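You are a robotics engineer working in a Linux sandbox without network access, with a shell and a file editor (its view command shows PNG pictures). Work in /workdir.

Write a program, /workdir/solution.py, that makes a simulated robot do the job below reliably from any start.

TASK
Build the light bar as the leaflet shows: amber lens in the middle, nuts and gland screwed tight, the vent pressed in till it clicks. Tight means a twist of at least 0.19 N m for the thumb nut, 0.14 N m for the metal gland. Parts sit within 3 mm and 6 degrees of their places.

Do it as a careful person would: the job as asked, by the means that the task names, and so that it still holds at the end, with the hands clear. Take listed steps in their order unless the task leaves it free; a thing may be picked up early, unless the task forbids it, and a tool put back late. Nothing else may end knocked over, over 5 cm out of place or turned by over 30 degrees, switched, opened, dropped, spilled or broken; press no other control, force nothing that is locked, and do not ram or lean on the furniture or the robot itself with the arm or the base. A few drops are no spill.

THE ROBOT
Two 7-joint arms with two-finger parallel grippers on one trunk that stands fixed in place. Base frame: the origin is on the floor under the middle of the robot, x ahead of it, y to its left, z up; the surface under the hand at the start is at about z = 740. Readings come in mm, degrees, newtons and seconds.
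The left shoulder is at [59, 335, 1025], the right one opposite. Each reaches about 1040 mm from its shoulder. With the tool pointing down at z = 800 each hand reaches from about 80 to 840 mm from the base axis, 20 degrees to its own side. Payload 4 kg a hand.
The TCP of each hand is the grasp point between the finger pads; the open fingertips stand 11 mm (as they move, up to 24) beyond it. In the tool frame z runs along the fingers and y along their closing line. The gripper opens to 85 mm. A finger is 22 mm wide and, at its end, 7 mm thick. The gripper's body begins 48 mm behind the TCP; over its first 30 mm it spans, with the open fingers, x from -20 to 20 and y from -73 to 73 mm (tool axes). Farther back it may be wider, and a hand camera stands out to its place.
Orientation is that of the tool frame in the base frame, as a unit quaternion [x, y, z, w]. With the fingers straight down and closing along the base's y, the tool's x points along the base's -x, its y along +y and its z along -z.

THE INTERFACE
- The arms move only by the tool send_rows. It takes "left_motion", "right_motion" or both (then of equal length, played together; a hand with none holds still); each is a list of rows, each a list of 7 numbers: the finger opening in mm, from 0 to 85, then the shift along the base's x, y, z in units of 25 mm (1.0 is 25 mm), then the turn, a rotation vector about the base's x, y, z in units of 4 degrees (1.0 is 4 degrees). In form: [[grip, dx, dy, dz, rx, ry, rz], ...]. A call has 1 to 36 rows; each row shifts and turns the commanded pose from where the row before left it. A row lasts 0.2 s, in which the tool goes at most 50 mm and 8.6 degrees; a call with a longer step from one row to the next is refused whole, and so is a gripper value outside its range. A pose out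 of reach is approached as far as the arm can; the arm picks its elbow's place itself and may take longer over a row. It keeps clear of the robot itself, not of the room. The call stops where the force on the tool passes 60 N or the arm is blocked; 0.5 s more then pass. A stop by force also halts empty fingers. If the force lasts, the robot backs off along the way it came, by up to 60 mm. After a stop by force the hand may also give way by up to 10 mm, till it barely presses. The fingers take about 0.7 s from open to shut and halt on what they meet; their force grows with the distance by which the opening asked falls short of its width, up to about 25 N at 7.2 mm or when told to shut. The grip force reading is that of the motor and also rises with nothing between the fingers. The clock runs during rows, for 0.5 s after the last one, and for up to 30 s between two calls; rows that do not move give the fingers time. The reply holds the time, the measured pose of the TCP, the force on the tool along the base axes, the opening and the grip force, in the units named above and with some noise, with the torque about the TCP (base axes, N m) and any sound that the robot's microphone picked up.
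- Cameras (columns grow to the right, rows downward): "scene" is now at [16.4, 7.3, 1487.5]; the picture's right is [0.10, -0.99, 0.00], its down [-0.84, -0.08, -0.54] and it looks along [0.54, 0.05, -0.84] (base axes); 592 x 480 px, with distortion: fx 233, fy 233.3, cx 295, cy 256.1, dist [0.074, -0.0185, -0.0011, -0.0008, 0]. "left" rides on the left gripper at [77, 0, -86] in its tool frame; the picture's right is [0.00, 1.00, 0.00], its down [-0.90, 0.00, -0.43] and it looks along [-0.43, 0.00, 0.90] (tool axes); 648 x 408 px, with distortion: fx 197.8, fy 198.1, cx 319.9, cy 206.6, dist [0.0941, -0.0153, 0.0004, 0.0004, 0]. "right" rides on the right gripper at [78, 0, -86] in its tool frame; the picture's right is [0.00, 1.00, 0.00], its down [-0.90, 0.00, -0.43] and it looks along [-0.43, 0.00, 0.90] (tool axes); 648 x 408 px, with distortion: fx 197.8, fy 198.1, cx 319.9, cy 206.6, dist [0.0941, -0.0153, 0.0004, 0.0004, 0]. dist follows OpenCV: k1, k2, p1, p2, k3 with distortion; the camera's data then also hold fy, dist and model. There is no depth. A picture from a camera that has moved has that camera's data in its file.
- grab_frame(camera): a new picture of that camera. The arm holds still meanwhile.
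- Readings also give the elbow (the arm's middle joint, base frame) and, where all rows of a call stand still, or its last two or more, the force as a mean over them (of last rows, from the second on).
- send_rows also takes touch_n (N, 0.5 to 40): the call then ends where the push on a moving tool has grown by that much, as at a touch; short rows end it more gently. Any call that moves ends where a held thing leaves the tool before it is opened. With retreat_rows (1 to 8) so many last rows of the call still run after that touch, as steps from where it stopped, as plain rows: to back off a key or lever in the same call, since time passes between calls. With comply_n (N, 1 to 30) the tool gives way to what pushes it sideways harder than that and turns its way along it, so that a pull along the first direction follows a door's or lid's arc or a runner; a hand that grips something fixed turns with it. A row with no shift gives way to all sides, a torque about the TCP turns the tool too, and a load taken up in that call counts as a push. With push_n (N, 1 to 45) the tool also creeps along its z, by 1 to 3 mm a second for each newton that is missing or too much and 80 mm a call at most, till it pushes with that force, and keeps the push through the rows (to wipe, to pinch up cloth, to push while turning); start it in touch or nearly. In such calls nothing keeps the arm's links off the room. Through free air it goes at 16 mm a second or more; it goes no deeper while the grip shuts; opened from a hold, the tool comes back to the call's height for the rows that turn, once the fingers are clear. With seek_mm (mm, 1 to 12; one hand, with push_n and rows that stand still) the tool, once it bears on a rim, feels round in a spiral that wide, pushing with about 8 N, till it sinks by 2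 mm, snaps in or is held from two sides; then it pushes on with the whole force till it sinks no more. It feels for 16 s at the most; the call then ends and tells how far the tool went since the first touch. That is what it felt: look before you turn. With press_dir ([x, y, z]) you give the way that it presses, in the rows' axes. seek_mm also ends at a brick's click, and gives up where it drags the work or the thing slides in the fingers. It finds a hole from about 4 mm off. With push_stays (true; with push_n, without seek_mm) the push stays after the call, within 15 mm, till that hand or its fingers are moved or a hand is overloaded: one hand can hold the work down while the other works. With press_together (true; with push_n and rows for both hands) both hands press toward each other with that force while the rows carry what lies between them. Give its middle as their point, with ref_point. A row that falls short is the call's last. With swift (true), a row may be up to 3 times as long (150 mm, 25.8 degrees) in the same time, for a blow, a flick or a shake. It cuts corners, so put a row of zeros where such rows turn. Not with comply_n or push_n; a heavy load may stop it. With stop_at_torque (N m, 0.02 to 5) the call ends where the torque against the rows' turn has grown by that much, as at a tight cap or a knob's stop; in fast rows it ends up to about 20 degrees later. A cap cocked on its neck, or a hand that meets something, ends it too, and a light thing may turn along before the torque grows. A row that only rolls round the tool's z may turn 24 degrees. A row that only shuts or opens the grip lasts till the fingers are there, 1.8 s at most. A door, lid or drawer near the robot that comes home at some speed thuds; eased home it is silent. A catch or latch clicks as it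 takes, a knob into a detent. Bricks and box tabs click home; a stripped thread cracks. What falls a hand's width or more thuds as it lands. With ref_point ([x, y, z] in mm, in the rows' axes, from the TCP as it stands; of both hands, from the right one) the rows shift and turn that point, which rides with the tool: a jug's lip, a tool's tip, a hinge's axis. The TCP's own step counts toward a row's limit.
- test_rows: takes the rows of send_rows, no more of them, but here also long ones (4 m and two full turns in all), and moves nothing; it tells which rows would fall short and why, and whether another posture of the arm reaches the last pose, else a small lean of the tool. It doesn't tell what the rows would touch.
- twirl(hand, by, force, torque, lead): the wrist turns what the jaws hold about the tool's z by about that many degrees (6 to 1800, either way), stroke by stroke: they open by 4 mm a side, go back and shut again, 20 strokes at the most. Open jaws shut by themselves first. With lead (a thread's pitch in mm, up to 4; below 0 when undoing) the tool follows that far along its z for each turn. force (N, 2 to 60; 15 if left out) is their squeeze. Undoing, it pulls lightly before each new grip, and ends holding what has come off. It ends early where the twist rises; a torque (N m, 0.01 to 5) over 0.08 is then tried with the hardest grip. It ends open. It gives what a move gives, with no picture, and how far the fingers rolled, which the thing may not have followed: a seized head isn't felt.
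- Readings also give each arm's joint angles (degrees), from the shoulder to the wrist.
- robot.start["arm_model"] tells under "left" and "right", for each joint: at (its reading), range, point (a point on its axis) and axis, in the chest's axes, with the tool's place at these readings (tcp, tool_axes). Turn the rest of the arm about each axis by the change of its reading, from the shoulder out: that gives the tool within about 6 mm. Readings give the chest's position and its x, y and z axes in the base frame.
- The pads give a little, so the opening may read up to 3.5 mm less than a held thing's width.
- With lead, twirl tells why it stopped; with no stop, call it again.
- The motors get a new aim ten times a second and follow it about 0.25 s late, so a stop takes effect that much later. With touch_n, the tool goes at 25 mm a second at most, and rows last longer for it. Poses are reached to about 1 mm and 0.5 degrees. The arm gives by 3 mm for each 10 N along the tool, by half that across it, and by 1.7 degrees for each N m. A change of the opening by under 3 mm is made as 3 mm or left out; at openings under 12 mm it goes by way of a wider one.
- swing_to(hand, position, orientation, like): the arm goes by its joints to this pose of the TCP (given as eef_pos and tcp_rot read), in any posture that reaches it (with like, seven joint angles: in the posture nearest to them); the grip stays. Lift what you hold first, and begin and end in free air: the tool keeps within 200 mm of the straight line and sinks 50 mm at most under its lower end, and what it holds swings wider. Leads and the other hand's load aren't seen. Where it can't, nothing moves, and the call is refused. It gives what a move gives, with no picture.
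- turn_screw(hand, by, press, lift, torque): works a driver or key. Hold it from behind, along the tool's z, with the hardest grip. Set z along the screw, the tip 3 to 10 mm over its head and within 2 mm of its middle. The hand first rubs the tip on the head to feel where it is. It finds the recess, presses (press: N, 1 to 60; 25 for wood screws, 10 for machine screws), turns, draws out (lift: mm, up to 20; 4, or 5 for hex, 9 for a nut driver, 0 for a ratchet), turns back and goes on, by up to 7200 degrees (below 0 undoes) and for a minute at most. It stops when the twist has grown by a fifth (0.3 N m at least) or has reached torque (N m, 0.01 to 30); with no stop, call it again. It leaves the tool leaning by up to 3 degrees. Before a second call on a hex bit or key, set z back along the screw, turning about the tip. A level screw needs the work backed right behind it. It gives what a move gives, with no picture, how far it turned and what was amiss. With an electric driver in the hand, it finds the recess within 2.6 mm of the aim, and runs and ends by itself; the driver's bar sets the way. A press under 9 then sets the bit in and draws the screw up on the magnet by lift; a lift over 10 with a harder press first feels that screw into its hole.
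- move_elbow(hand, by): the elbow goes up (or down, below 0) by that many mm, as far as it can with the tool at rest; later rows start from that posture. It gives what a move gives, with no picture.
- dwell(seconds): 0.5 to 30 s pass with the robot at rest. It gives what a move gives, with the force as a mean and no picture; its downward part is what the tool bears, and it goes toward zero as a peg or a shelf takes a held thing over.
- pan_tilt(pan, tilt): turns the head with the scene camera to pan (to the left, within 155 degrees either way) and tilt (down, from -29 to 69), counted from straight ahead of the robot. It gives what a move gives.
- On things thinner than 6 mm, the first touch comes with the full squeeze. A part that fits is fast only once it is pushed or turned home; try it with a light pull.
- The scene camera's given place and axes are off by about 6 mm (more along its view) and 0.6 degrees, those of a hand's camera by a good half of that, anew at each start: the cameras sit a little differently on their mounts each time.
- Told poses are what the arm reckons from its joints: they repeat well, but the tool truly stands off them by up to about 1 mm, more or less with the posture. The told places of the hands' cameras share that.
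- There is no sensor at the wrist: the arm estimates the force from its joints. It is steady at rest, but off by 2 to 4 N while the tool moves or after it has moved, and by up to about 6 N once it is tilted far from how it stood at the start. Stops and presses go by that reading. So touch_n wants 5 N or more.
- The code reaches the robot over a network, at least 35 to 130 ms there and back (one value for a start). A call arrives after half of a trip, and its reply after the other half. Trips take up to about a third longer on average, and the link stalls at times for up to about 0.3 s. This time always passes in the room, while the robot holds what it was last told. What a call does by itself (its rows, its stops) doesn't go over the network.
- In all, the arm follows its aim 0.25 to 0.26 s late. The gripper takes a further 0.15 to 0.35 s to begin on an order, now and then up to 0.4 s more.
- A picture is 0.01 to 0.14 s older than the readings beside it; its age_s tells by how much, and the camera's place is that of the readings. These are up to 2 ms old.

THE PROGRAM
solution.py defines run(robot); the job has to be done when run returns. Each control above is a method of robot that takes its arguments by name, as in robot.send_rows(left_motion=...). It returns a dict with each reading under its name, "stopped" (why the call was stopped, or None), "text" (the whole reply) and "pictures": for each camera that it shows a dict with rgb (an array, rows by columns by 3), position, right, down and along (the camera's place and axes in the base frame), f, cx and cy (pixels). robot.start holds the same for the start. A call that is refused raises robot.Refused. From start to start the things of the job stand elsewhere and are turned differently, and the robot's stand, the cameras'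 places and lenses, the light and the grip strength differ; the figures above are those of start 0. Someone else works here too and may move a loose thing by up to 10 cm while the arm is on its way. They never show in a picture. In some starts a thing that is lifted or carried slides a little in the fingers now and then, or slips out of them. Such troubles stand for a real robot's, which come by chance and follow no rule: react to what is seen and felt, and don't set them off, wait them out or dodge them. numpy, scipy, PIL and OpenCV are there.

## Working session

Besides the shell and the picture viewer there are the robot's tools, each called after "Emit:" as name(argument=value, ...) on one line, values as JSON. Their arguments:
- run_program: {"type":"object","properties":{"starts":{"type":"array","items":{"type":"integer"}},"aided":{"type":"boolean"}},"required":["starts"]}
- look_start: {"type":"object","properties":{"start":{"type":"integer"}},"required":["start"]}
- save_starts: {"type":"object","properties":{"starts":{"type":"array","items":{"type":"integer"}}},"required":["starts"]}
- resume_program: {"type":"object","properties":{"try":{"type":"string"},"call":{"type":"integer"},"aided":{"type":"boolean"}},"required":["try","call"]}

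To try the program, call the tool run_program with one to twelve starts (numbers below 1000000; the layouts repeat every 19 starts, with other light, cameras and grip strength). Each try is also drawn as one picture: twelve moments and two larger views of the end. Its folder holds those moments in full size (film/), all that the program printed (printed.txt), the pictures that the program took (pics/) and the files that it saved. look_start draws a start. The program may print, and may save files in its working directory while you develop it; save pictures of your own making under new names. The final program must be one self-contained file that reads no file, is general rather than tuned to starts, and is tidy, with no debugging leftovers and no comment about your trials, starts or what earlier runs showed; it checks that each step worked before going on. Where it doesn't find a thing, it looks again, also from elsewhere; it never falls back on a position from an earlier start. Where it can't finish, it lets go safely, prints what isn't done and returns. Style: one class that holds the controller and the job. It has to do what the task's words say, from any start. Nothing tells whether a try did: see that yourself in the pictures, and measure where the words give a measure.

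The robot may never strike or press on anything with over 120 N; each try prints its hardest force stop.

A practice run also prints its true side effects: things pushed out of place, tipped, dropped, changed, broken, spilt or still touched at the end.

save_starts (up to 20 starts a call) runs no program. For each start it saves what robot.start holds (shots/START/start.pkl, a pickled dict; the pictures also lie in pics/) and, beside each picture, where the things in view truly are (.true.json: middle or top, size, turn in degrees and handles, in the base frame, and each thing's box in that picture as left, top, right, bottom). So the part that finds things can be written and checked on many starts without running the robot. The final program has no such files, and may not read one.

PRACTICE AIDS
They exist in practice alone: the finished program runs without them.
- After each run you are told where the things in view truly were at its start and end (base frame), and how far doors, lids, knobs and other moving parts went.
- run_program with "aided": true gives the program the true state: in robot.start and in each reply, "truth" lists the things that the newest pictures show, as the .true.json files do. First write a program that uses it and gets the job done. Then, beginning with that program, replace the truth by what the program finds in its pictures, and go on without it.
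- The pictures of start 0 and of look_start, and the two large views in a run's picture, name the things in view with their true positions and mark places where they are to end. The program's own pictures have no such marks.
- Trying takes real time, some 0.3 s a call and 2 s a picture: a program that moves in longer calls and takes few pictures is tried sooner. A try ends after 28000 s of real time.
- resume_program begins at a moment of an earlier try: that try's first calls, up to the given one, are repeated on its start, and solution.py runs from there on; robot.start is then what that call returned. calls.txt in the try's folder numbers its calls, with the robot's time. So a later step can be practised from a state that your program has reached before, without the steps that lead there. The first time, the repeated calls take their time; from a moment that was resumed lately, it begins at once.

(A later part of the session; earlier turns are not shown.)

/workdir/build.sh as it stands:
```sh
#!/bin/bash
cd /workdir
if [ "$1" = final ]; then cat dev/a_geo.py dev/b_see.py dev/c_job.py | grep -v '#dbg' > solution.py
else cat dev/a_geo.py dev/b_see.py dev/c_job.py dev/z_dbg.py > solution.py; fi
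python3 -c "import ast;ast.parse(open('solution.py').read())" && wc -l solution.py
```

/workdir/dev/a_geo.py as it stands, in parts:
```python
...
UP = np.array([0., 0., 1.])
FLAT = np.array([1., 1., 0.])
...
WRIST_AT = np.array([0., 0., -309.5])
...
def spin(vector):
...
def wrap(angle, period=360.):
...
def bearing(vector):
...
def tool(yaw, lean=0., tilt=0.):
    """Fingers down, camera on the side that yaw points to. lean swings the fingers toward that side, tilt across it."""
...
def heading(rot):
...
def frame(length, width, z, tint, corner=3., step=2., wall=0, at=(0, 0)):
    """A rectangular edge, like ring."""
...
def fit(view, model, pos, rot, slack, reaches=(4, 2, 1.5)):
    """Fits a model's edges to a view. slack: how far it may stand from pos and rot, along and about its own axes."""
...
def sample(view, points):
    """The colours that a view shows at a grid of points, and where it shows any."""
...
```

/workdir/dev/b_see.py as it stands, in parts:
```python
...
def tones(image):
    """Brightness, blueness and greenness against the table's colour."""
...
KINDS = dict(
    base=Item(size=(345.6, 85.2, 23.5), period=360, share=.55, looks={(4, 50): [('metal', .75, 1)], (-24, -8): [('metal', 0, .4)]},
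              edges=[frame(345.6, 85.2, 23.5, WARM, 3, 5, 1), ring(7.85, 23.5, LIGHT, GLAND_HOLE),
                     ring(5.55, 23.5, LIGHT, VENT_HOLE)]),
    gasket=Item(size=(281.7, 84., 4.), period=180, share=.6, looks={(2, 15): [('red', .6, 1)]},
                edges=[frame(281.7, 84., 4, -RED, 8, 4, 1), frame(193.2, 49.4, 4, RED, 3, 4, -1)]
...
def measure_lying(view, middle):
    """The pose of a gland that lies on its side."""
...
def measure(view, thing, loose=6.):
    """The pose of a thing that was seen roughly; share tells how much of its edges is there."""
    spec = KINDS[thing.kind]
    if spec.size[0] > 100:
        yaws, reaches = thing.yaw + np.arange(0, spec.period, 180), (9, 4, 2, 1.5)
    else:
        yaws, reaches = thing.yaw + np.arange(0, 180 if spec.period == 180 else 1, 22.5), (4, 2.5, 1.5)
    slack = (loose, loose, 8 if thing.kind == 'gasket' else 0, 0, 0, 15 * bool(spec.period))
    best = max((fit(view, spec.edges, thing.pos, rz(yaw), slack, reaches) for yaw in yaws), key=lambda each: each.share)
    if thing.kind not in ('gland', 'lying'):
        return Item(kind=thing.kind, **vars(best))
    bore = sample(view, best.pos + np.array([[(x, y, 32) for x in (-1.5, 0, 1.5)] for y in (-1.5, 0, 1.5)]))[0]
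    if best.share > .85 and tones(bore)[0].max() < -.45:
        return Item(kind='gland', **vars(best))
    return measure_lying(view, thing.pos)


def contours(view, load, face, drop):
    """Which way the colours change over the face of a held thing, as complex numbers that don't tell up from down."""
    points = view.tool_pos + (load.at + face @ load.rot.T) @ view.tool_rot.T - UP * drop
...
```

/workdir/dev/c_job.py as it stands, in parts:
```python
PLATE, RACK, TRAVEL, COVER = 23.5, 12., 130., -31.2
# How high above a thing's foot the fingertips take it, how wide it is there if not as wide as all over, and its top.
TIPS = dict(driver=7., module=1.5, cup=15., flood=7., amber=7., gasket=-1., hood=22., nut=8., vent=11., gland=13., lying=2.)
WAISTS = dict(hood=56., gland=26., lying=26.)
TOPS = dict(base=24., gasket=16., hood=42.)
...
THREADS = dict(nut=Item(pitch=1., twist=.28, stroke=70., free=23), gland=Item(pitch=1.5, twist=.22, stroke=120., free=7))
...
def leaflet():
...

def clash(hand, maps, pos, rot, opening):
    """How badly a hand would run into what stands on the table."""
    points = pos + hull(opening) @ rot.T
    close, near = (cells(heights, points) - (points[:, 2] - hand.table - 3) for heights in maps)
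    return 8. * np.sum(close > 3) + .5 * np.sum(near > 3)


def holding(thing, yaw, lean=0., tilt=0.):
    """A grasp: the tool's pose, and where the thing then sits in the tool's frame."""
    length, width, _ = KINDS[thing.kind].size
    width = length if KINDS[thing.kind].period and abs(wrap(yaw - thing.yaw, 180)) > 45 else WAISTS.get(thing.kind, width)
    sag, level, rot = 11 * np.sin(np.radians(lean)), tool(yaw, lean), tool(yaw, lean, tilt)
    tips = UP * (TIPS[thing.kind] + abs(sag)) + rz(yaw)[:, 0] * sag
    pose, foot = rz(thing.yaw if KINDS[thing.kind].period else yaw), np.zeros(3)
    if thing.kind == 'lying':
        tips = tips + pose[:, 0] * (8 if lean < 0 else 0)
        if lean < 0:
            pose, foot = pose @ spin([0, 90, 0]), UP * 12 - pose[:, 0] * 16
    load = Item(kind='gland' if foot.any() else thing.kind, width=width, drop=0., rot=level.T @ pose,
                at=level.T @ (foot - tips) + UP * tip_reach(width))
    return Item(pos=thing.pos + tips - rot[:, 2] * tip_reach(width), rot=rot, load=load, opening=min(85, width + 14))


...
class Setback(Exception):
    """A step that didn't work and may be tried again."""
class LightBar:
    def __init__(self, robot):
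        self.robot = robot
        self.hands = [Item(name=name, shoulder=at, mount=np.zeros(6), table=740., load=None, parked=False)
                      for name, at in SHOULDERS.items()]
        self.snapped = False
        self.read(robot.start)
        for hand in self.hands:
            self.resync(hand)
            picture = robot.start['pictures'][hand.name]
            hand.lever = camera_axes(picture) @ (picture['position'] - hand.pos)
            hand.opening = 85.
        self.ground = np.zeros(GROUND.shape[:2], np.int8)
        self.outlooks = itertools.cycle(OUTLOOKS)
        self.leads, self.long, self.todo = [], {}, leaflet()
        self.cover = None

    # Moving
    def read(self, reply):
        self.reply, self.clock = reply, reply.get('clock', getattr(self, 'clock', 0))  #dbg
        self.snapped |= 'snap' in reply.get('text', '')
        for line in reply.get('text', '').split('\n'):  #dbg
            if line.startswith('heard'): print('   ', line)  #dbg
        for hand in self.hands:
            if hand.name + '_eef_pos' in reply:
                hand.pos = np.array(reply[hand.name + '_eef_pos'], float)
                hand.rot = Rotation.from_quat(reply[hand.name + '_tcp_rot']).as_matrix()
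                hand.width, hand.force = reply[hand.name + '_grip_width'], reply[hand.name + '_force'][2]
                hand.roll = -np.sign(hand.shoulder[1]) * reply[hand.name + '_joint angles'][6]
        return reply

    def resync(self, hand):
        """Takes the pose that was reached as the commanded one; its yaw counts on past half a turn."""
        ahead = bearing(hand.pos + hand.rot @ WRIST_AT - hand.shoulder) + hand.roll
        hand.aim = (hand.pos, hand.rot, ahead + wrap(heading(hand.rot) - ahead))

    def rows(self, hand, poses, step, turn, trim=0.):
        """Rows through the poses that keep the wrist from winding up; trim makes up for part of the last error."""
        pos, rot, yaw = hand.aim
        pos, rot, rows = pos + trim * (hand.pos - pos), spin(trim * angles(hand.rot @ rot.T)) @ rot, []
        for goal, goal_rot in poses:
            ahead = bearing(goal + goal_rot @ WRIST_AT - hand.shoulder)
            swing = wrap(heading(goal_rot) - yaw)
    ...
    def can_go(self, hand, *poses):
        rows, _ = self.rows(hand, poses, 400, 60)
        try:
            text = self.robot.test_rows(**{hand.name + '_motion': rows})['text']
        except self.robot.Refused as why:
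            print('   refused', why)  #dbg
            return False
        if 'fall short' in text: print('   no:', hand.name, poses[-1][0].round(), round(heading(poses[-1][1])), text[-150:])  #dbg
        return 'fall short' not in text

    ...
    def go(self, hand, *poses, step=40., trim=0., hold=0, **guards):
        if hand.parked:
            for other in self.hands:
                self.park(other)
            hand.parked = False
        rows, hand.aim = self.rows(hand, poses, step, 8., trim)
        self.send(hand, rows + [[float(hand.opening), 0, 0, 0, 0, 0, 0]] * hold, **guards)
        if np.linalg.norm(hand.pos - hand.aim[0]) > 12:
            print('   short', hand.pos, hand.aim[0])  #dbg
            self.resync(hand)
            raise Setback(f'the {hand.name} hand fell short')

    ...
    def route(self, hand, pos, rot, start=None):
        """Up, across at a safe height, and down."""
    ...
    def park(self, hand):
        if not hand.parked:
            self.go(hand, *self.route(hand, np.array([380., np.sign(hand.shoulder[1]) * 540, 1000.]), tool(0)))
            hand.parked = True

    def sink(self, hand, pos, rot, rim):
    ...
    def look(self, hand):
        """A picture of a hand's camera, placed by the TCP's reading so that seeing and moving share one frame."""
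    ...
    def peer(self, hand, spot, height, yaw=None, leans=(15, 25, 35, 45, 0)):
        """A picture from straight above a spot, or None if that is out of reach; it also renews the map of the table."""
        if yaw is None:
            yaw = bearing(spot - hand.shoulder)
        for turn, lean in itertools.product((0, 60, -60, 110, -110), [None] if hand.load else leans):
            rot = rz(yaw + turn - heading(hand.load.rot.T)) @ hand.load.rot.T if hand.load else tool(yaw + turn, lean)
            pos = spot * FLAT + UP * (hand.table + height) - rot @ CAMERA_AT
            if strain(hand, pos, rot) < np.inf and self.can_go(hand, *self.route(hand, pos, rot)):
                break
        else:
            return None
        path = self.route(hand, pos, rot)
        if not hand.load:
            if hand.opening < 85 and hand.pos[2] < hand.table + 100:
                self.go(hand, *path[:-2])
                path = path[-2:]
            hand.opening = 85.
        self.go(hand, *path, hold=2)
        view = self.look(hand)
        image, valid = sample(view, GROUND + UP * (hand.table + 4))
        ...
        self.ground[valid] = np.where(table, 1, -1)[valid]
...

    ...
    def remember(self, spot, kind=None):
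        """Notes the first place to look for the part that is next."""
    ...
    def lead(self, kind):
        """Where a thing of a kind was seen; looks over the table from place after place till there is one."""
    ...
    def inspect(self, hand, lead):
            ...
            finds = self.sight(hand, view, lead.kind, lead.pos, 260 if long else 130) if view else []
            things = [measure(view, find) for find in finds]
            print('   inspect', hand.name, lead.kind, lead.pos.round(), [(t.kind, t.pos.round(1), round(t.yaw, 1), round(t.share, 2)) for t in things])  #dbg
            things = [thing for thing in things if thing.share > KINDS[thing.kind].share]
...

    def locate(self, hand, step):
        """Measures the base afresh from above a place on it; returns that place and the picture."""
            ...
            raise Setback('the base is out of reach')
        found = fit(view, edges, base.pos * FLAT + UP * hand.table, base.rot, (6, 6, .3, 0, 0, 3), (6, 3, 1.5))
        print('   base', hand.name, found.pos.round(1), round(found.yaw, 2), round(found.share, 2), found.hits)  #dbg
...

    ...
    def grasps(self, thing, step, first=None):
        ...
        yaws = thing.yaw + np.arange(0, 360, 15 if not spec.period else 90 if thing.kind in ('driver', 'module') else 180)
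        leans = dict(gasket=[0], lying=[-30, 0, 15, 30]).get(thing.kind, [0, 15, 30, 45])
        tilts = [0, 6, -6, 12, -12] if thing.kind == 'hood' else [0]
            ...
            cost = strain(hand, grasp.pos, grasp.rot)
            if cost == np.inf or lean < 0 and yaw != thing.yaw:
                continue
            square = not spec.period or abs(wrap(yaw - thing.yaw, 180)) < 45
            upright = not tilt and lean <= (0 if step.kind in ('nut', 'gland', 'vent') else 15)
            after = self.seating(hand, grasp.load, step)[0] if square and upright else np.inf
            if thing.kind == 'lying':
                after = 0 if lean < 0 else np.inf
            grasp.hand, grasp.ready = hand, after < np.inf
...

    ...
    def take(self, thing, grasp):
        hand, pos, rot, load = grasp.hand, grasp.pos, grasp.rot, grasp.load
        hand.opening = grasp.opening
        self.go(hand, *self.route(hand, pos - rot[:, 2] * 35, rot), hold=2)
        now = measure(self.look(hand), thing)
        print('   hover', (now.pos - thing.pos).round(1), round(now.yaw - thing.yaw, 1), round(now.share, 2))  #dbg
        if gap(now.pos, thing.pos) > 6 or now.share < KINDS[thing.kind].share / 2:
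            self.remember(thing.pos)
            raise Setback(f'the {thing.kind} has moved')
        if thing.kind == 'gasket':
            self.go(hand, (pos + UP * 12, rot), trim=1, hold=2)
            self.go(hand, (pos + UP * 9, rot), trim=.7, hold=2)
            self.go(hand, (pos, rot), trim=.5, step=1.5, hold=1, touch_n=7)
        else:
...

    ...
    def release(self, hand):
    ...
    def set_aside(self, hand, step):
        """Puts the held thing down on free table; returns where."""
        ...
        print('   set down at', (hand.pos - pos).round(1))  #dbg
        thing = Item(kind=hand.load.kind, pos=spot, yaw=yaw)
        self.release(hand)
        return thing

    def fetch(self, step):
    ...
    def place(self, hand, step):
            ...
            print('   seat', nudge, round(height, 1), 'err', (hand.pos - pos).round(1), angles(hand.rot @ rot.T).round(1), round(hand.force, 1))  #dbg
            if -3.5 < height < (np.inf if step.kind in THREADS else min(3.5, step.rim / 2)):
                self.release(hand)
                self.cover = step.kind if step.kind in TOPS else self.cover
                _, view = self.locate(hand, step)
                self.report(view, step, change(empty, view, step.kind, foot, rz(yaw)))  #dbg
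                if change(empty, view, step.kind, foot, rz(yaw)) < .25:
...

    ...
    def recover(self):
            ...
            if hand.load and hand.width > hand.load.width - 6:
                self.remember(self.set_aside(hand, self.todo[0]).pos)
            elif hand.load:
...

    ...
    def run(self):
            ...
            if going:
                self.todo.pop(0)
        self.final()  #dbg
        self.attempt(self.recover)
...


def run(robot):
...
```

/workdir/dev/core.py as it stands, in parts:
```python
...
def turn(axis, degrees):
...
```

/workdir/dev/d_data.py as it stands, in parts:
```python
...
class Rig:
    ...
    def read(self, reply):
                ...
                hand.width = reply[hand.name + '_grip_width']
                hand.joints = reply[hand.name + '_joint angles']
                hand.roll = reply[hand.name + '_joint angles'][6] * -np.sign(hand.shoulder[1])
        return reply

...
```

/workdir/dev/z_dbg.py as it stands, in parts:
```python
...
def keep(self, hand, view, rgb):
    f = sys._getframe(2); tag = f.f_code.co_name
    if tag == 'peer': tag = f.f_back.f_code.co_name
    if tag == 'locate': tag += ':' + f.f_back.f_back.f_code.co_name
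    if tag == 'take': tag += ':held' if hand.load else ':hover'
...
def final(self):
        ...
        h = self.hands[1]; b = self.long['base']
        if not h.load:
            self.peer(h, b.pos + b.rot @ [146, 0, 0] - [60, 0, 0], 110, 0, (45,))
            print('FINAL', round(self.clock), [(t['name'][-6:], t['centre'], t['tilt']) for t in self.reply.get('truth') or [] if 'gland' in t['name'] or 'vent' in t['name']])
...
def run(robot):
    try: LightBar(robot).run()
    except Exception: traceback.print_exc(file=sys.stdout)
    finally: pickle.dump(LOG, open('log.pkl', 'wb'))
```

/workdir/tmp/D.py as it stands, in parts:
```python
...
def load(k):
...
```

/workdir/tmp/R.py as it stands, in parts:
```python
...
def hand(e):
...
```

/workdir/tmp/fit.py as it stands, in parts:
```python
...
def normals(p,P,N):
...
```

View /workdir/tmp/a.png

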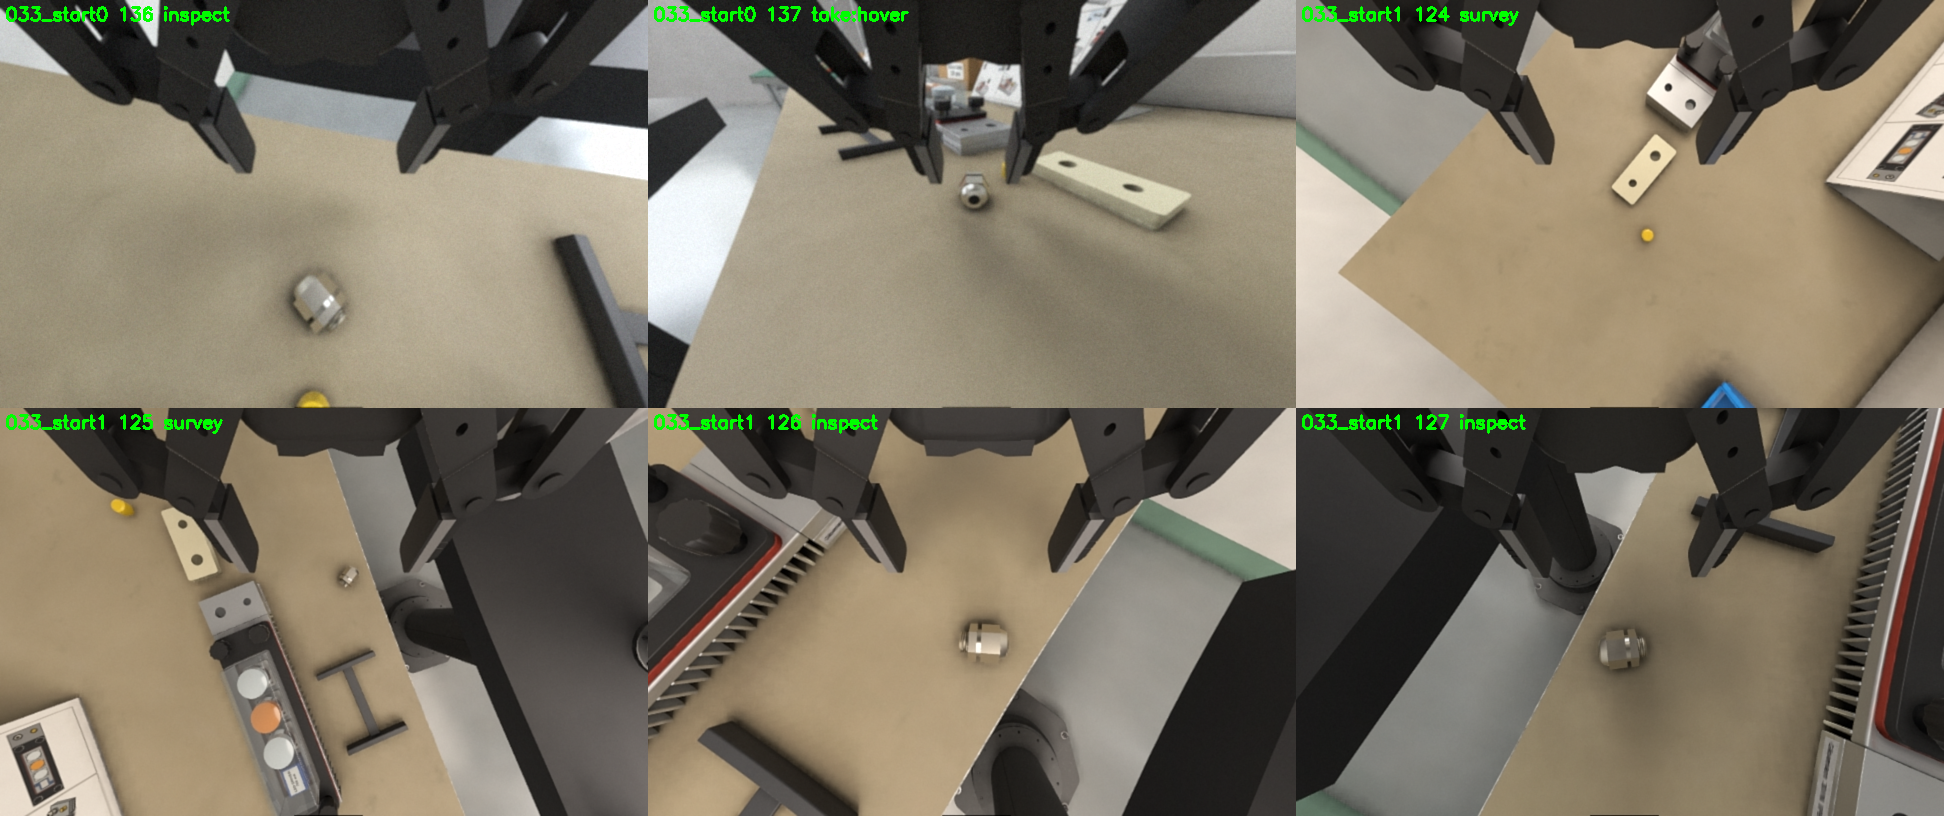

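```bash
cd /workdir && cp -r dev dev_033 && python3 - <<'E'
import re
p='dev/c_job.py'; s=open(p).read()
def sub(a,b,n=1):
    global s
    assert s.count(a)==n,(a,s.count(a)); s=s.replace(a,b)
sub("gasket=-1.","gasket=-7.")
sub('''def holding(thing, yaw, lean=0., tilt=0.):
    """A grasp: the tool's pose, and where the thing then sits in the tool's frame."""''','''def holding(thing, yaw, lean=0., tilt=0.):
    """A grasp: the tool's pose, and where the thing then sits in the tool's frame.

    A lying gland that is taken with the tool leaning toward its dome counts as standing: it is put down upright."""''')
sub('''    if thing.kind == 'lying':
        tips = tips + pose[:, 0] * (8 if lean < 0 else 0)
        if lean < 0:
            pose, foot = pose @ spin([0, 90, 0]), UP * 12 - pose[:, 0] * 16
''','''    if thing.kind == 'lying' and lean == -30 and yaw == thing.yaw:
        tips, foot, pose = tips + pose[:, 0] * 8, UP * 12 - pose[:, 0] * 16, pose @ spin([0, 90, 0])
''')
sub("table=740., load=None, parked=False)","table=740., load=None, parked=False, rest=None)")
sub("        self.cover = None\n","")
sub('''                hand.roll = -np.sign(hand.shoulder[1]) * reply[hand.name + '_joint angles'][6]
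''','''                hand.joints = reply[hand.name + '_joint angles']
''')
sub('''    def resync(self, hand):
        """Takes the pose that was reached as the commanded one; its yaw counts on past half a turn."""
        ahead = bearing(hand.pos + hand.rot @ WRIST_AT - hand.shoulder) + hand.roll
        hand.aim = (hand.pos, hand.rot, ahead + wrap(heading(hand.rot) - ahead))
''','''    def resync(self, hand):
        """Takes the pose that was reached as the commanded one; its yaw counts on past half a turn."""
        ahead = bearing(hand.pos + hand.rot @ WRIST_AT - hand.shoulder) - np.sign(hand.shoulder[1]) * hand.joints[6]
        hand.aim = (hand.pos, hand.rot, ahead + wrap(heading(hand.rot) - ahead))

    def make_room(self, hand):
        """Only one arm at a time is out over the table."""
        if hand.parked:
            for other in self.hands:
                self.park(other)
''')
sub('''        rows, _ = self.rows(hand, poses, 400, 60)
''','''        self.make_room(hand)
        rows, _ = self.rows(hand, poses, 400, 60)
''')
sub('''        if hand.parked:
            for other in self.hands:
                self.park(other)
            hand.parked = False
''','''        self.make_room(hand)
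        hand.parked = False
''')
sub("print('   short', hand.pos, hand.aim[0])","print('   short', hand.pos, hand.aim[0], hand.joints)")
sub('''        if not hand.parked:
            self.go(hand, *self.route(hand, np.array([380., np.sign(hand.shoulder[1]) * 540, 1000.]), tool(0)))
            hand.parked = True
''','''        """Takes a hand to the side, and brings its arm back to its usual posture if the wrist has flipped over."""
        if hand.parked:
            return
        pos, rot = np.array([380., np.sign(hand.shoulder[1]) * 540, 1000.]), tool(0)
        if flipped(hand) and hand.rest and not hand.load:
            print('   unflip', hand.name, hand.joints)  #dbg
            with contextlib.suppress(Setback):
                self.go(hand, *self.route(hand, pos, rot)[:-2], (pos, tool(heading(hand.rot))))
            self.read(self.robot.swing_to(hand=hand.name, position=pos.tolist(), like=hand.rest,
                                          orientation=Rotation.from_matrix(rot).as_quat().tolist()))
            print('   unflipped', hand.pos, hand.joints)  #dbg
            self.resync(hand)
        self.go(hand, *self.route(hand, pos, rot))
        hand.parked, hand.rest = True, hand.rest or list(hand.joints)
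''')
sub('''def clash(hand,''','''def flipped(hand):
    """Whether the forearm has rolled over, which leaves the wrist less room to turn."""
    return abs(hand.joints[4]) > 100


def clash(hand,''')
sub('''        if yaw is None:
            yaw = bearing(spot - hand.shoulder)
''','''        if flipped(hand) and not hand.load:
            self.park(hand)
        if yaw is None:
            yaw = bearing(spot - hand.shoulder)
''')
sub('''            things = [measure(view, find) for find in finds]
''','''            things = [(measure_gland if lead.kind in ('gland', 'lying') else measure)(view, find) for find in finds]
''')
a=s.index("    def locate("); b=s.index("        found = fit(view, edges, base.pos * FLAT")
s=s[:a]+'''    def overlook(self, hand, step):
        """A picture of the base from above a place on it."""
        base = self.long['base']
        view = self.peer(hand, base.pos + base.rot[:, 0] * step.at[0] * .7, 235, 0, (0, 15, 30))
        if not view:
            raise Setback('the base is out of reach')
        return view

    def locate(self, hand, step):
        """Measures the base afresh; returns where a place on it is, and the picture."""
        base, edges, view = self.long['base'], KINDS['base'].edges, self.overlook(hand, step)
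        cover = next((kind for kind in ('hood', 'gasket') if kind in self.done), None)
        if cover:
            plate, outline, free = edges[0], KINDS[cover].edges[0], edges[0].points[:, 0] > 115
            edges = [Item(**{**vars(plate), 'points': plate.points[free], 'normals': plate.normals[free]}), *edges[1:],
                     Item(**{**vars(outline), 'points': outline.points + (COVER, 0, PLATE + 4 * (cover == 'hood'))})]
'''+s[b:]
sub("self.leads, self.long, self.todo = [], {}, leaflet()","self.leads, self.long, self.todo, self.done = [], {}, leaflet(), []")
sub("                self.todo.pop(0)\n","                self.done.append(self.todo.pop(0).kind)\n")
sub("lying=[-30, 0, 15, 30]).get(thing.kind, [0, 15, 30, 45])","lying=[-30, -15, 0, 15, 30]).get(thing.kind, [-15, 0, 15, 30, 45])")
sub("            if cost == np.inf or lean < 0 and yaw != thing.yaw:","            if cost == np.inf:")
sub("upright = not tilt and lean <= (","upright = not tilt and 0 <= lean <= (")
sub("after = 0 if lean < 0 else np.inf","after = 0 if grasp.load.kind == 'gland' else np.inf")
sub('''        hand.opening = grasp.opening
        self.go(hand, *self.route(hand, pos - rot[:, 2] * 35, rot), hold=2)
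        now = measure(self.look(hand), thing)
''','''        hand.opening = grasp.opening
        self.remember(thing.pos)
        self.go(hand, *self.route(hand, pos - rot[:, 2] * (40 if thing.kind == 'gasket' else 35), rot), hold=2)
        now = thing if thing.kind == 'lying' else measure(self.look(hand), thing)
''')
sub('''            self.remember(thing.pos)
            raise Setback(f'the {thing.kind} has moved')''','''            raise Setback(f'the {thing.kind} has moved')''')
sub("(pos + UP * 12, rot), trim=1, hold=2)","(pos + UP * 18, rot), trim=1, hold=2)")
sub("(pos + UP * 9, rot), trim=.7, hold=2)\n            self.go(hand, (pos, rot), trim=.5","(pos + UP * 15, rot), trim=.7, hold=2)\n            self.go(hand, (pos, rot), trim=.5")
sub('''        thing = Item(kind=hand.load.kind, pos=spot, yaw=yaw)
        self.release(hand)
''','''        thing = Item(kind=hand.load.kind, pos=spot, yaw=yaw)
        self.remember(spot)
        self.release(hand)
''')
sub("self.remember(self.set_aside(hand, self.todo[0]).pos)","self.set_aside(hand, self.todo[0])")
sub('''            if -3.5 < height < (np.inf if step.kind in THREADS else min(3.5, step.rim / 2)):
                self.release(hand)
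                self.cover = step.kind if step.kind in TOPS else self.cover
                _, view = self.locate(hand, step)
''','''            if -3.5 < height < (np.inf if step.kind in THREADS else min(3.5, step.rim / 2) - min(0, TIPS[step.kind])):
                self.release(hand)
                view = self.overlook(hand, step)
''')
open(p,'w').write(s)

p='dev/b_see.py'; s=open(p).read()
sub('''    if thing.kind not in ('gland', 'lying'):
        return Item(kind=thing.kind, **vars(best))
    bore = sample(view, best.pos + np.array([[(x, y, 32) for x in (-1.5, 0, 1.5)] for y in (-1.5, 0, 1.5)]))[0]
    if best.share > .85 and tones(bore)[0].max() < -.45:
        return Item(kind='gland', **vars(best))
    return measure_lying(view, thing.pos)
''','''    return Item(kind=thing.kind, **vars(best))


def measure_gland(view, thing):
    """The pose of the gland, which stands if its dark bore shows from above, and else lies."""
    standing = measure(view, Item(kind='gland', pos=thing.pos, yaw=0.))
    bore = sample(view, standing.pos + np.array([[(x, y, 32) for x in (-1.5, 0, 1.5)] for y in (-1.5, 0, 1.5)]))[0]
    return standing if standing.share > .85 and tones(bore)[0].max() < -.45 else measure_lying(view, thing.pos)
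''')
open(p,'w').write(s)

p='dev/z_dbg.py'; s=open(p).read()
sub("if tag == 'peer': tag = f.f_back.f_code.co_name\n    if tag == 'locate': tag += ':' + f.f_back.f_back.f_code.co_name",
    "if tag == 'peer': tag = f.f_back.f_code.co_name\n    if tag == 'overlook': tag = f.f_back.f_back.f_code.co_name")
sub("""        if not h.load:
            self.peer(h, b.pos + b.rot @ [146, 0, 0] - [60, 0, 0], 110, 0, (45,))""","""        if not h.load and not self.todo:
            self.peer(h, b.pos + b.rot @ [156, 0, 0], 210, b.yaw, (45, 35, 25))""")
sub("""    try: LightBar(robot).run()
""","""    try:
        job = LightBar(robot)
        if ONLY: job.todo = [s for s in job.todo if s.kind in ONLY]
        job.run()
""")
s+="ONLY = ('gland', 'vent')\n"
open(p,'w').write(s)
E
./build.sh; python3 - <<'E'
import pickle
st=pickle.load(open('/workdir/shots/0/start.pkl','rb')) if __import__('os').path.exists('/workdir/shots/0/start.pkl') else None
if st: print([ (j['range']) for j in st['arm_model']['left']['joints']] if 'joints' in st['arm_model']['left'] else st['arm_model']['left'])
E
```

```text
1070 solution.py
{'at': [-9.95, 20.68, -28.97, 88.93, 10.3, 73.03, 159.53], 'range': [[-175.0, 175.0], [-126.0, 126.0], [-175.0, 175.0], [2.0, 145.0], [-175.0, 175.0], [-117.0, 117.0], [-175.0, 175.0]], 'point': [[60.0, 330.0, -128.4], [59.1, 335.3, 0.0], [131.2, 354.4, 196.8], [202.4, 361.3, 394.7], [387.4, 285.5, 335.1], [482.2, 249.9, 304.2], [482.3, 249.7, 136.8]], 'axis': [[0.0, 0.0, -1.0], [-0.1728, 0.985, 0.0], [0.3478, 0.061, 0.9356], [0.2952, 0.94, -0.1711], [0.8962, -0.3345, -0.2914], [0.3497, 0.9369, 0.0], [0.0005, -0.0002, -1.0]], 'slides': [False, False, False, False, False, False, False], 'tcp': [482.3, 249.7, -5.3], 'tool_axes': [[-1.0, 0.0, -0.0005], [0.0, 1.0, -0.0002], [0.0005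, -0.0002, -1.0]]}
```

Emit:
run_program(starts=[0,1,2,3,4,5,6,7,8,9,10,11], aided=true)

```text
start 0: the program ran to its end; ended at 703 s after 372 calls; force stops 0; side effects: none; picture: runs/034_start0/film.png
truly, at the start (base frame, mm): finned lamp base middle [542.0, 15.0, 759.0], turned -92.0 degrees; potted driver middle [710.0, 231.0, 751.0], turned 23.0 degrees; led module middle [573.0, 434.0, 744.0], turned -170.0 degrees; reflector cup middle [637.0, 341.0, 752.0], turned -138.0 degrees; flood lens middle [558.0, 344.0, 749.0], turned -5.0 degrees; led module middle [475.0, 490.0, 744.0], turned 105.0 degrees; reflector cup middle [445.0, 236.0, 752.0], turned 176.0 degrees; amber lens middle [398.0, 379.0, 749.0], turned -50.0 degrees; led module middle [360.0, 303.0, 744.0], turned -23.0 degrees; reflector cup middle [636.0, 168.0, 752.0], turned -6.0 degrees; flood lens middle [642.0, 231.0, 749.0], turned 12.0 degrees; lamp gasket middle [411.0, -29.0, 754.0], turned -84.0 degrees; lamp hood middle [686.0, -15.0, 761.0], turned -90.0 degrees; thumb nut middle [618.0, -224.0, 749.0], turned -94.0 degrees; thumb nut middle [717.0, -226.0, 749.0], turned -122.0 degrees; thumb nut middle [317.0, -128.0, 749.0], turned 158.0 degrees
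truly, at the end (base frame, mm): finned lamp base middle [542.0, 15.0, 759.0], turned -92.0 degrees; potted driver middle [710.0, 231.0, 751.0], turned 23.0 degrees; led module middle [573.0, 434.0, 744.0], turned -170.0 degrees; reflector cup middle [637.0, 341.0, 752.0], turned -138.0 degrees; flood lens middle [558.0, 344.0, 749.0], turned -5.0 degrees; led module middle [475.0, 490.0, 744.0], turned 105.0 degrees; reflector cup middle [445.0, 236.0, 752.0], turned 176.0 degrees; amber lens middle [398.0, 379.0, 749.0], turned -50.0 degrees; led module middle [360.0, 303.0, 744.0], turned -23.0 degrees; reflector cup middle [636.0, 168.0, 752.0], turned -6.0 degrees; flood lens middle [642.0, 231.0, 749.0], turned 12.0 degrees; lamp gasket middle [411.0, -29.0, 754.0], turned -84.0 degrees; lamp hood middle [686.0, -15.0, 761.0], turned -90.0 degrees; thumb nut middle [618.0, -224.0, 749.0], turned -94.0 degrees; thumb nut middle [717.0, -226.0, 749.0], turned -122.0 degrees; thumb nut middle [317.0, -128.0, 749.0], turned 158.0 degrees
   [0 survey]   [1 survey]   [2 survey]   [3 survey]   [4 survey]   [5 survey]   [6 survey]   [7 survey]   [8 survey]   [9 survey]   [10 survey]   [11 survey]   [12 survey]   [13 survey]Setback: no gasket in sight
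   [14 survey]   [15 survey]   [16 survey]   [17 survey]   [18 survey]   [19 survey]   [20 survey]   [21 survey]   [22 survey]   [23 survey]   [24 survey]   [25 survey]   [26 survey]   [27 survey]Setback: no gasket in sight
   [28 survey]   [29 survey]   [30 survey]   [31 survey]   [32 survey]   [33 survey]   [34 survey]   [35 survey]   [36 survey]   [37 survey]   [38 survey]   [39 survey]   [40 survey]   [41 survey]Setback: no gasket in sight
   [42 survey]   [43 survey]   [44 survey]   [45 survey]   [46 survey]   [47 survey]   [48 survey]   [49 survey]   [50 survey]   [51 survey]   [52 survey]   [53 survey]   [54 survey]   [55 survey]Setback: no gasket in sight
   [56 survey]   [57 survey]   [58 survey]   [59 survey]   [60 survey]   [61 survey]   [62 survey]   [63 survey]   [64 survey]   [65 survey]   [66 survey]   [67 survey]   [68 survey]   [69 survey]Setback: no gasket in sight
   [70 survey]   [71 survey]   [72 survey]   [73 survey]   [74 survey]   [75 survey]   [76 survey]   [77 survey]   [78 survey]   [79 survey]   [80 survey]   [81 survey]   [82 survey]   [83 survey]Setback: no gasket in sight
   [84 survey]   [85 survey]   [86 survey]   [87 survey]   [88 survey]   [89 survey]   [90 survey]   [91 survey]   [92 survey]   [93 survey]   [94 survey]   [95 survey]   [96 survey]   [97 survey]Setback: no gasket in sight
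   [98 survey]   [99 survey]   [100 survey]   [101 survey]   [102 survey]   [103 survey]   [104 survey]   [105 survey]   [106 survey]   [107 survey]   [108 survey]   [109 survey]   [110 survey]   [111 survey]Setback: no gasket in sight
'base'
Not done: gland, vent

start 1: the program ran to its end; ended at 730 s after 372 calls; force stops 0; side effects: none; picture: runs/034_start1/film.png
truly, at the start (base frame, mm): finned lamp base middle [514.0, -127.0, 759.0], turned -87.0 degrees; potted driver middle [462.0, 346.0, 751.0], turned 51.0 degrees; led module middle [407.0, 222.0, 744.0], turned -4.0 degrees; reflector cup middle [568.0, 207.0, 752.0], turned 96.0 degrees; flood lens middle [677.0, 226.0, 749.0], turned -121.0 degrees; led module middle [445.0, 126.0, 744.0], turned -180.0 degrees; reflector cup middle [637.0, 41.0, 752.0], turned 87.0 degrees; amber lens middle [495.0, 231.0, 749.0], turned 41.0 degrees; led module middle [364.0, 142.0, 744.0], turned -47.0 degrees; reflector cup middle [345.0, 305.0, 752.0], turned -13.0 degrees; flood lens middle [623.0, 136.0, 749.0], turned 79.0 degrees; lamp gasket middle [389.0, -68.0, 754.0], turned -87.0 degrees; lamp hood middle [646.0, -220.0, 761.0], turned -89.0 degrees; thumb nut middle [382.0, -331.0, 749.0], turned -141.0 degrees; thumb nut middle [486.0, -478.0, 749.0], turned 0.0 degrees; thumb nut middle [393.0, -471.0, 749.0], turned 167.0 degrees
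truly, at the end (base frame, mm): finned lamp base middle [514.0, -127.0, 759.0], turned -87.0 degrees; potted driver middle [462.0, 346.0, 751.0], turned 51.0 degrees; led module middle [407.0, 222.0, 744.0], turned -4.0 degrees; reflector cup middle [568.0, 207.0, 752.0], turned 96.0 degrees; flood lens middle [677.0, 226.0, 749.0], turned -121.0 degrees; led module middle [445.0, 126.0, 744.0], turned -180.0 degrees; reflector cup middle [637.0, 41.0, 752.0], turned 87.0 degrees; amber lens middle [495.0, 231.0, 749.0], turned 41.0 degrees; led module middle [364.0, 142.0, 744.0], turned -47.0 degrees; reflector cup middle [345.0, 305.0, 752.0], turned -13.0 degrees; flood lens middle [623.0, 136.0, 749.0], turned 79.0 degrees; lamp gasket middle [389.0, -68.0, 754.0], turned -87.0 degrees; lamp hood middle [646.0, -220.0, 761.0], turned -89.0 degrees; thumb nut middle [382.0, -331.0, 749.0], turned -141.0 degrees; thumb nut middle [486.0, -478.0, 749.0], turned 0.0 degrees; thumb nut middle [393.0, -471.0, 749.0], turned 167.0 degrees
   [0 survey]   [1 survey]   [2 survey]   [3 survey]   [4 survey]   [5 survey]   [6 survey]   [7 survey]   [8 survey]   [9 survey]   [10 survey]   [11 survey]   [12 survey]   [13 survey]Setback: no gasket in sight
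   [14 survey]   [15 survey]   [16 survey]   [17 survey]   [18 survey]   [19 survey]   [20 survey]   [21 survey]   [22 survey]   [23 survey]   [24 survey]   [25 survey]   [26 survey]   [27 survey]Setback: no gasket in sight
   [28 survey]   [29 survey]   [30 survey]   [31 survey]   [32 survey]   [33 survey]   [34 survey]   [35 survey]   [36 survey]   [37 survey]   [38 survey]   [39 survey]   [40 survey]   [41 survey]Setback: no gasket in sight
   [42 survey]   [43 survey]   [44 survey]   [45 survey]   [46 survey]   [47 survey]   [48 survey]   [49 survey]   [50 survey]   [51 survey]   [52 survey]   [53 survey]   [54 survey]   [55 survey]Setback: no gasket in sight
   [56 survey]   [57 survey]   [58 survey]   [59 survey]   [60 survey]   [61 survey]   [62 survey]   [63 survey]   [64 survey]   [65 survey]   [66 survey]   [67 survey]   [68 survey]   [69 survey]Setback: no gasket in sight
   [70 survey]   [71 survey]   [72 survey]   [73 survey]   [74 survey]   [75 survey]   [76 survey]   [77 survey]   [78 survey]   [79 survey]   [80 survey]   [81 survey]   [82 survey]   [83 survey]Setback: no gasket in sight
   [84 survey]   [85 survey]   [86 survey]   [87 survey]   [88 survey]   [89 survey]   [90 survey]   [91 survey]   [92 survey]   [93 survey]   [94 survey]   [95 survey]   [96 survey]   [97 survey]Setback: no gasket in sight
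   [98 survey]   [99 survey]   [100 survey]   [101 survey]   [102 survey]   [103 survey]   [104 survey]   [105 survey]   [106 survey]   [107 survey]   [108 survey]   [109 survey]   [110 survey]   [111 survey]Setback: no gasket in sight
'base'
Not done: gland, vent

start 2: the program ran to its end; ended at 733 s after 372 calls; force stops 0; side effects: none; picture: runs/034_start2/film.png
truly, at the start (base frame, mm): finned lamp base middle [573.0, -106.0, 759.0], turned -84.0 degrees; potted driver middle [681.0, 202.0, 751.0], turned 68.0 degrees; led module middle [466.0, 363.0, 744.0], turned 151.0 degrees; reflector cup middle [648.0, 128.0, 752.0], turned 37.0 degrees; flood lens middle [676.0, 340.0, 749.0], turned 177.0 degrees; led module middle [421.0, 210.0, 744.0], turned -113.0 degrees; reflector cup middle [754.0, 157.0, 752.0], turned 43.0 degrees; amber lens middle [492.0, 179.0, 749.0], turned -171.0 degrees; led module middle [469.0, 291.0, 744.0], turned 180.0 degrees; reflector cup middle [378.0, 85.0, 752.0], turned -93.0 degrees; flood lens middle [579.0, 128.0, 749.0], turned 87.0 degrees; lamp gasket middle [425.0, -137.0, 754.0], turned -92.0 degrees; lamp hood middle [695.0, -107.0, 761.0], turned -90.0 degrees; thumb nut middle [507.0, -538.0, 749.0], turned 108.0 degrees; thumb nut middle [393.0, -433.0, 749.0], turned 88.0 degrees; thumb nut middle [444.0, -353.0, 749.0], turned 142.0 degrees
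truly, at the end (base frame, mm): finned lamp base middle [573.0, -106.0, 759.0], turned -84.0 degrees; potted driver middle [681.0, 202.0, 751.0], turned 68.0 degrees; led module middle [466.0, 363.0, 744.0], turned 151.0 degrees; reflector cup middle [648.0, 128.0, 752.0], turned 37.0 degrees; flood lens middle [676.0, 340.0, 749.0], turned 177.0 degrees; led module middle [421.0, 210.0, 744.0], turned -113.0 degrees; reflector cup middle [754.0, 157.0, 752.0], turned 43.0 degrees; amber lens middle [492.0, 179.0, 749.0], turned -171.0 degrees; led module middle [469.0, 291.0, 744.0], turned 180.0 degrees; reflector cup middle [378.0, 85.0, 752.0], turned -93.0 degrees; flood lens middle [579.0, 128.0, 749.0], turned 87.0 degrees; lamp gasket middle [425.0, -137.0, 754.0], turned -92.0 degrees; lamp hood middle [695.0, -107.0, 761.0], turned -90.0 degrees; thumb nut middle [507.0, -538.0, 749.0], turned 108.0 degrees; thumb nut middle [393.0, -433.0, 749.0], turned 88.0 degrees; thumb nut middle [444.0, -353.0, 749.0], turned 142.0 degrees
   [0 survey]   [1 survey]   [2 survey]   [3 survey]   [4 survey]   [5 survey]   [6 survey]   [7 survey]   [8 survey]   [9 survey]   [10 survey]   [11 survey]   [12 survey]   [13 survey]Setback: no gasket in sight
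   [14 survey]   [15 survey]   [16 survey]   [17 survey]   [18 survey]   [19 survey]   [20 survey]   [21 survey]   [22 survey]   [23 survey]   [24 survey]   [25 survey]   [26 survey]   [27 survey]Setback: no gasket in sight
   [28 survey]   [29 survey]   [30 survey]   [31 survey]   [32 survey]   [33 survey]   [34 survey]   [35 survey]   [36 survey]   [37 survey]   [38 survey]   [39 survey]   [40 survey]   [41 survey]Setback: no gasket in sight
   [42 survey]   [43 survey]   [44 survey]   [45 survey]   [46 survey]   [47 survey]   [48 survey]   [49 survey]   [50 survey]   [51 survey]   [52 survey]   [53 survey]   [54 survey]   [55 survey]Setback: no gasket in sight
   [56 survey]   [57 survey]   [58 survey]   [59 survey]   [60 survey]   [61 survey]   [62 survey]   [63 survey]   [64 survey]   [65 survey]   [66 survey]   [67 survey]   [68 survey]   [69 survey]Setback: no gasket in sight
   [70 survey]   [71 survey]   [72 survey]   [73 survey]   [74 survey]   [75 survey]   [76 survey]   [77 survey]   [78 survey]   [79 survey]   [80 survey]   [81 survey]   [82 survey]   [83 survey]Setback: no gasket in sight
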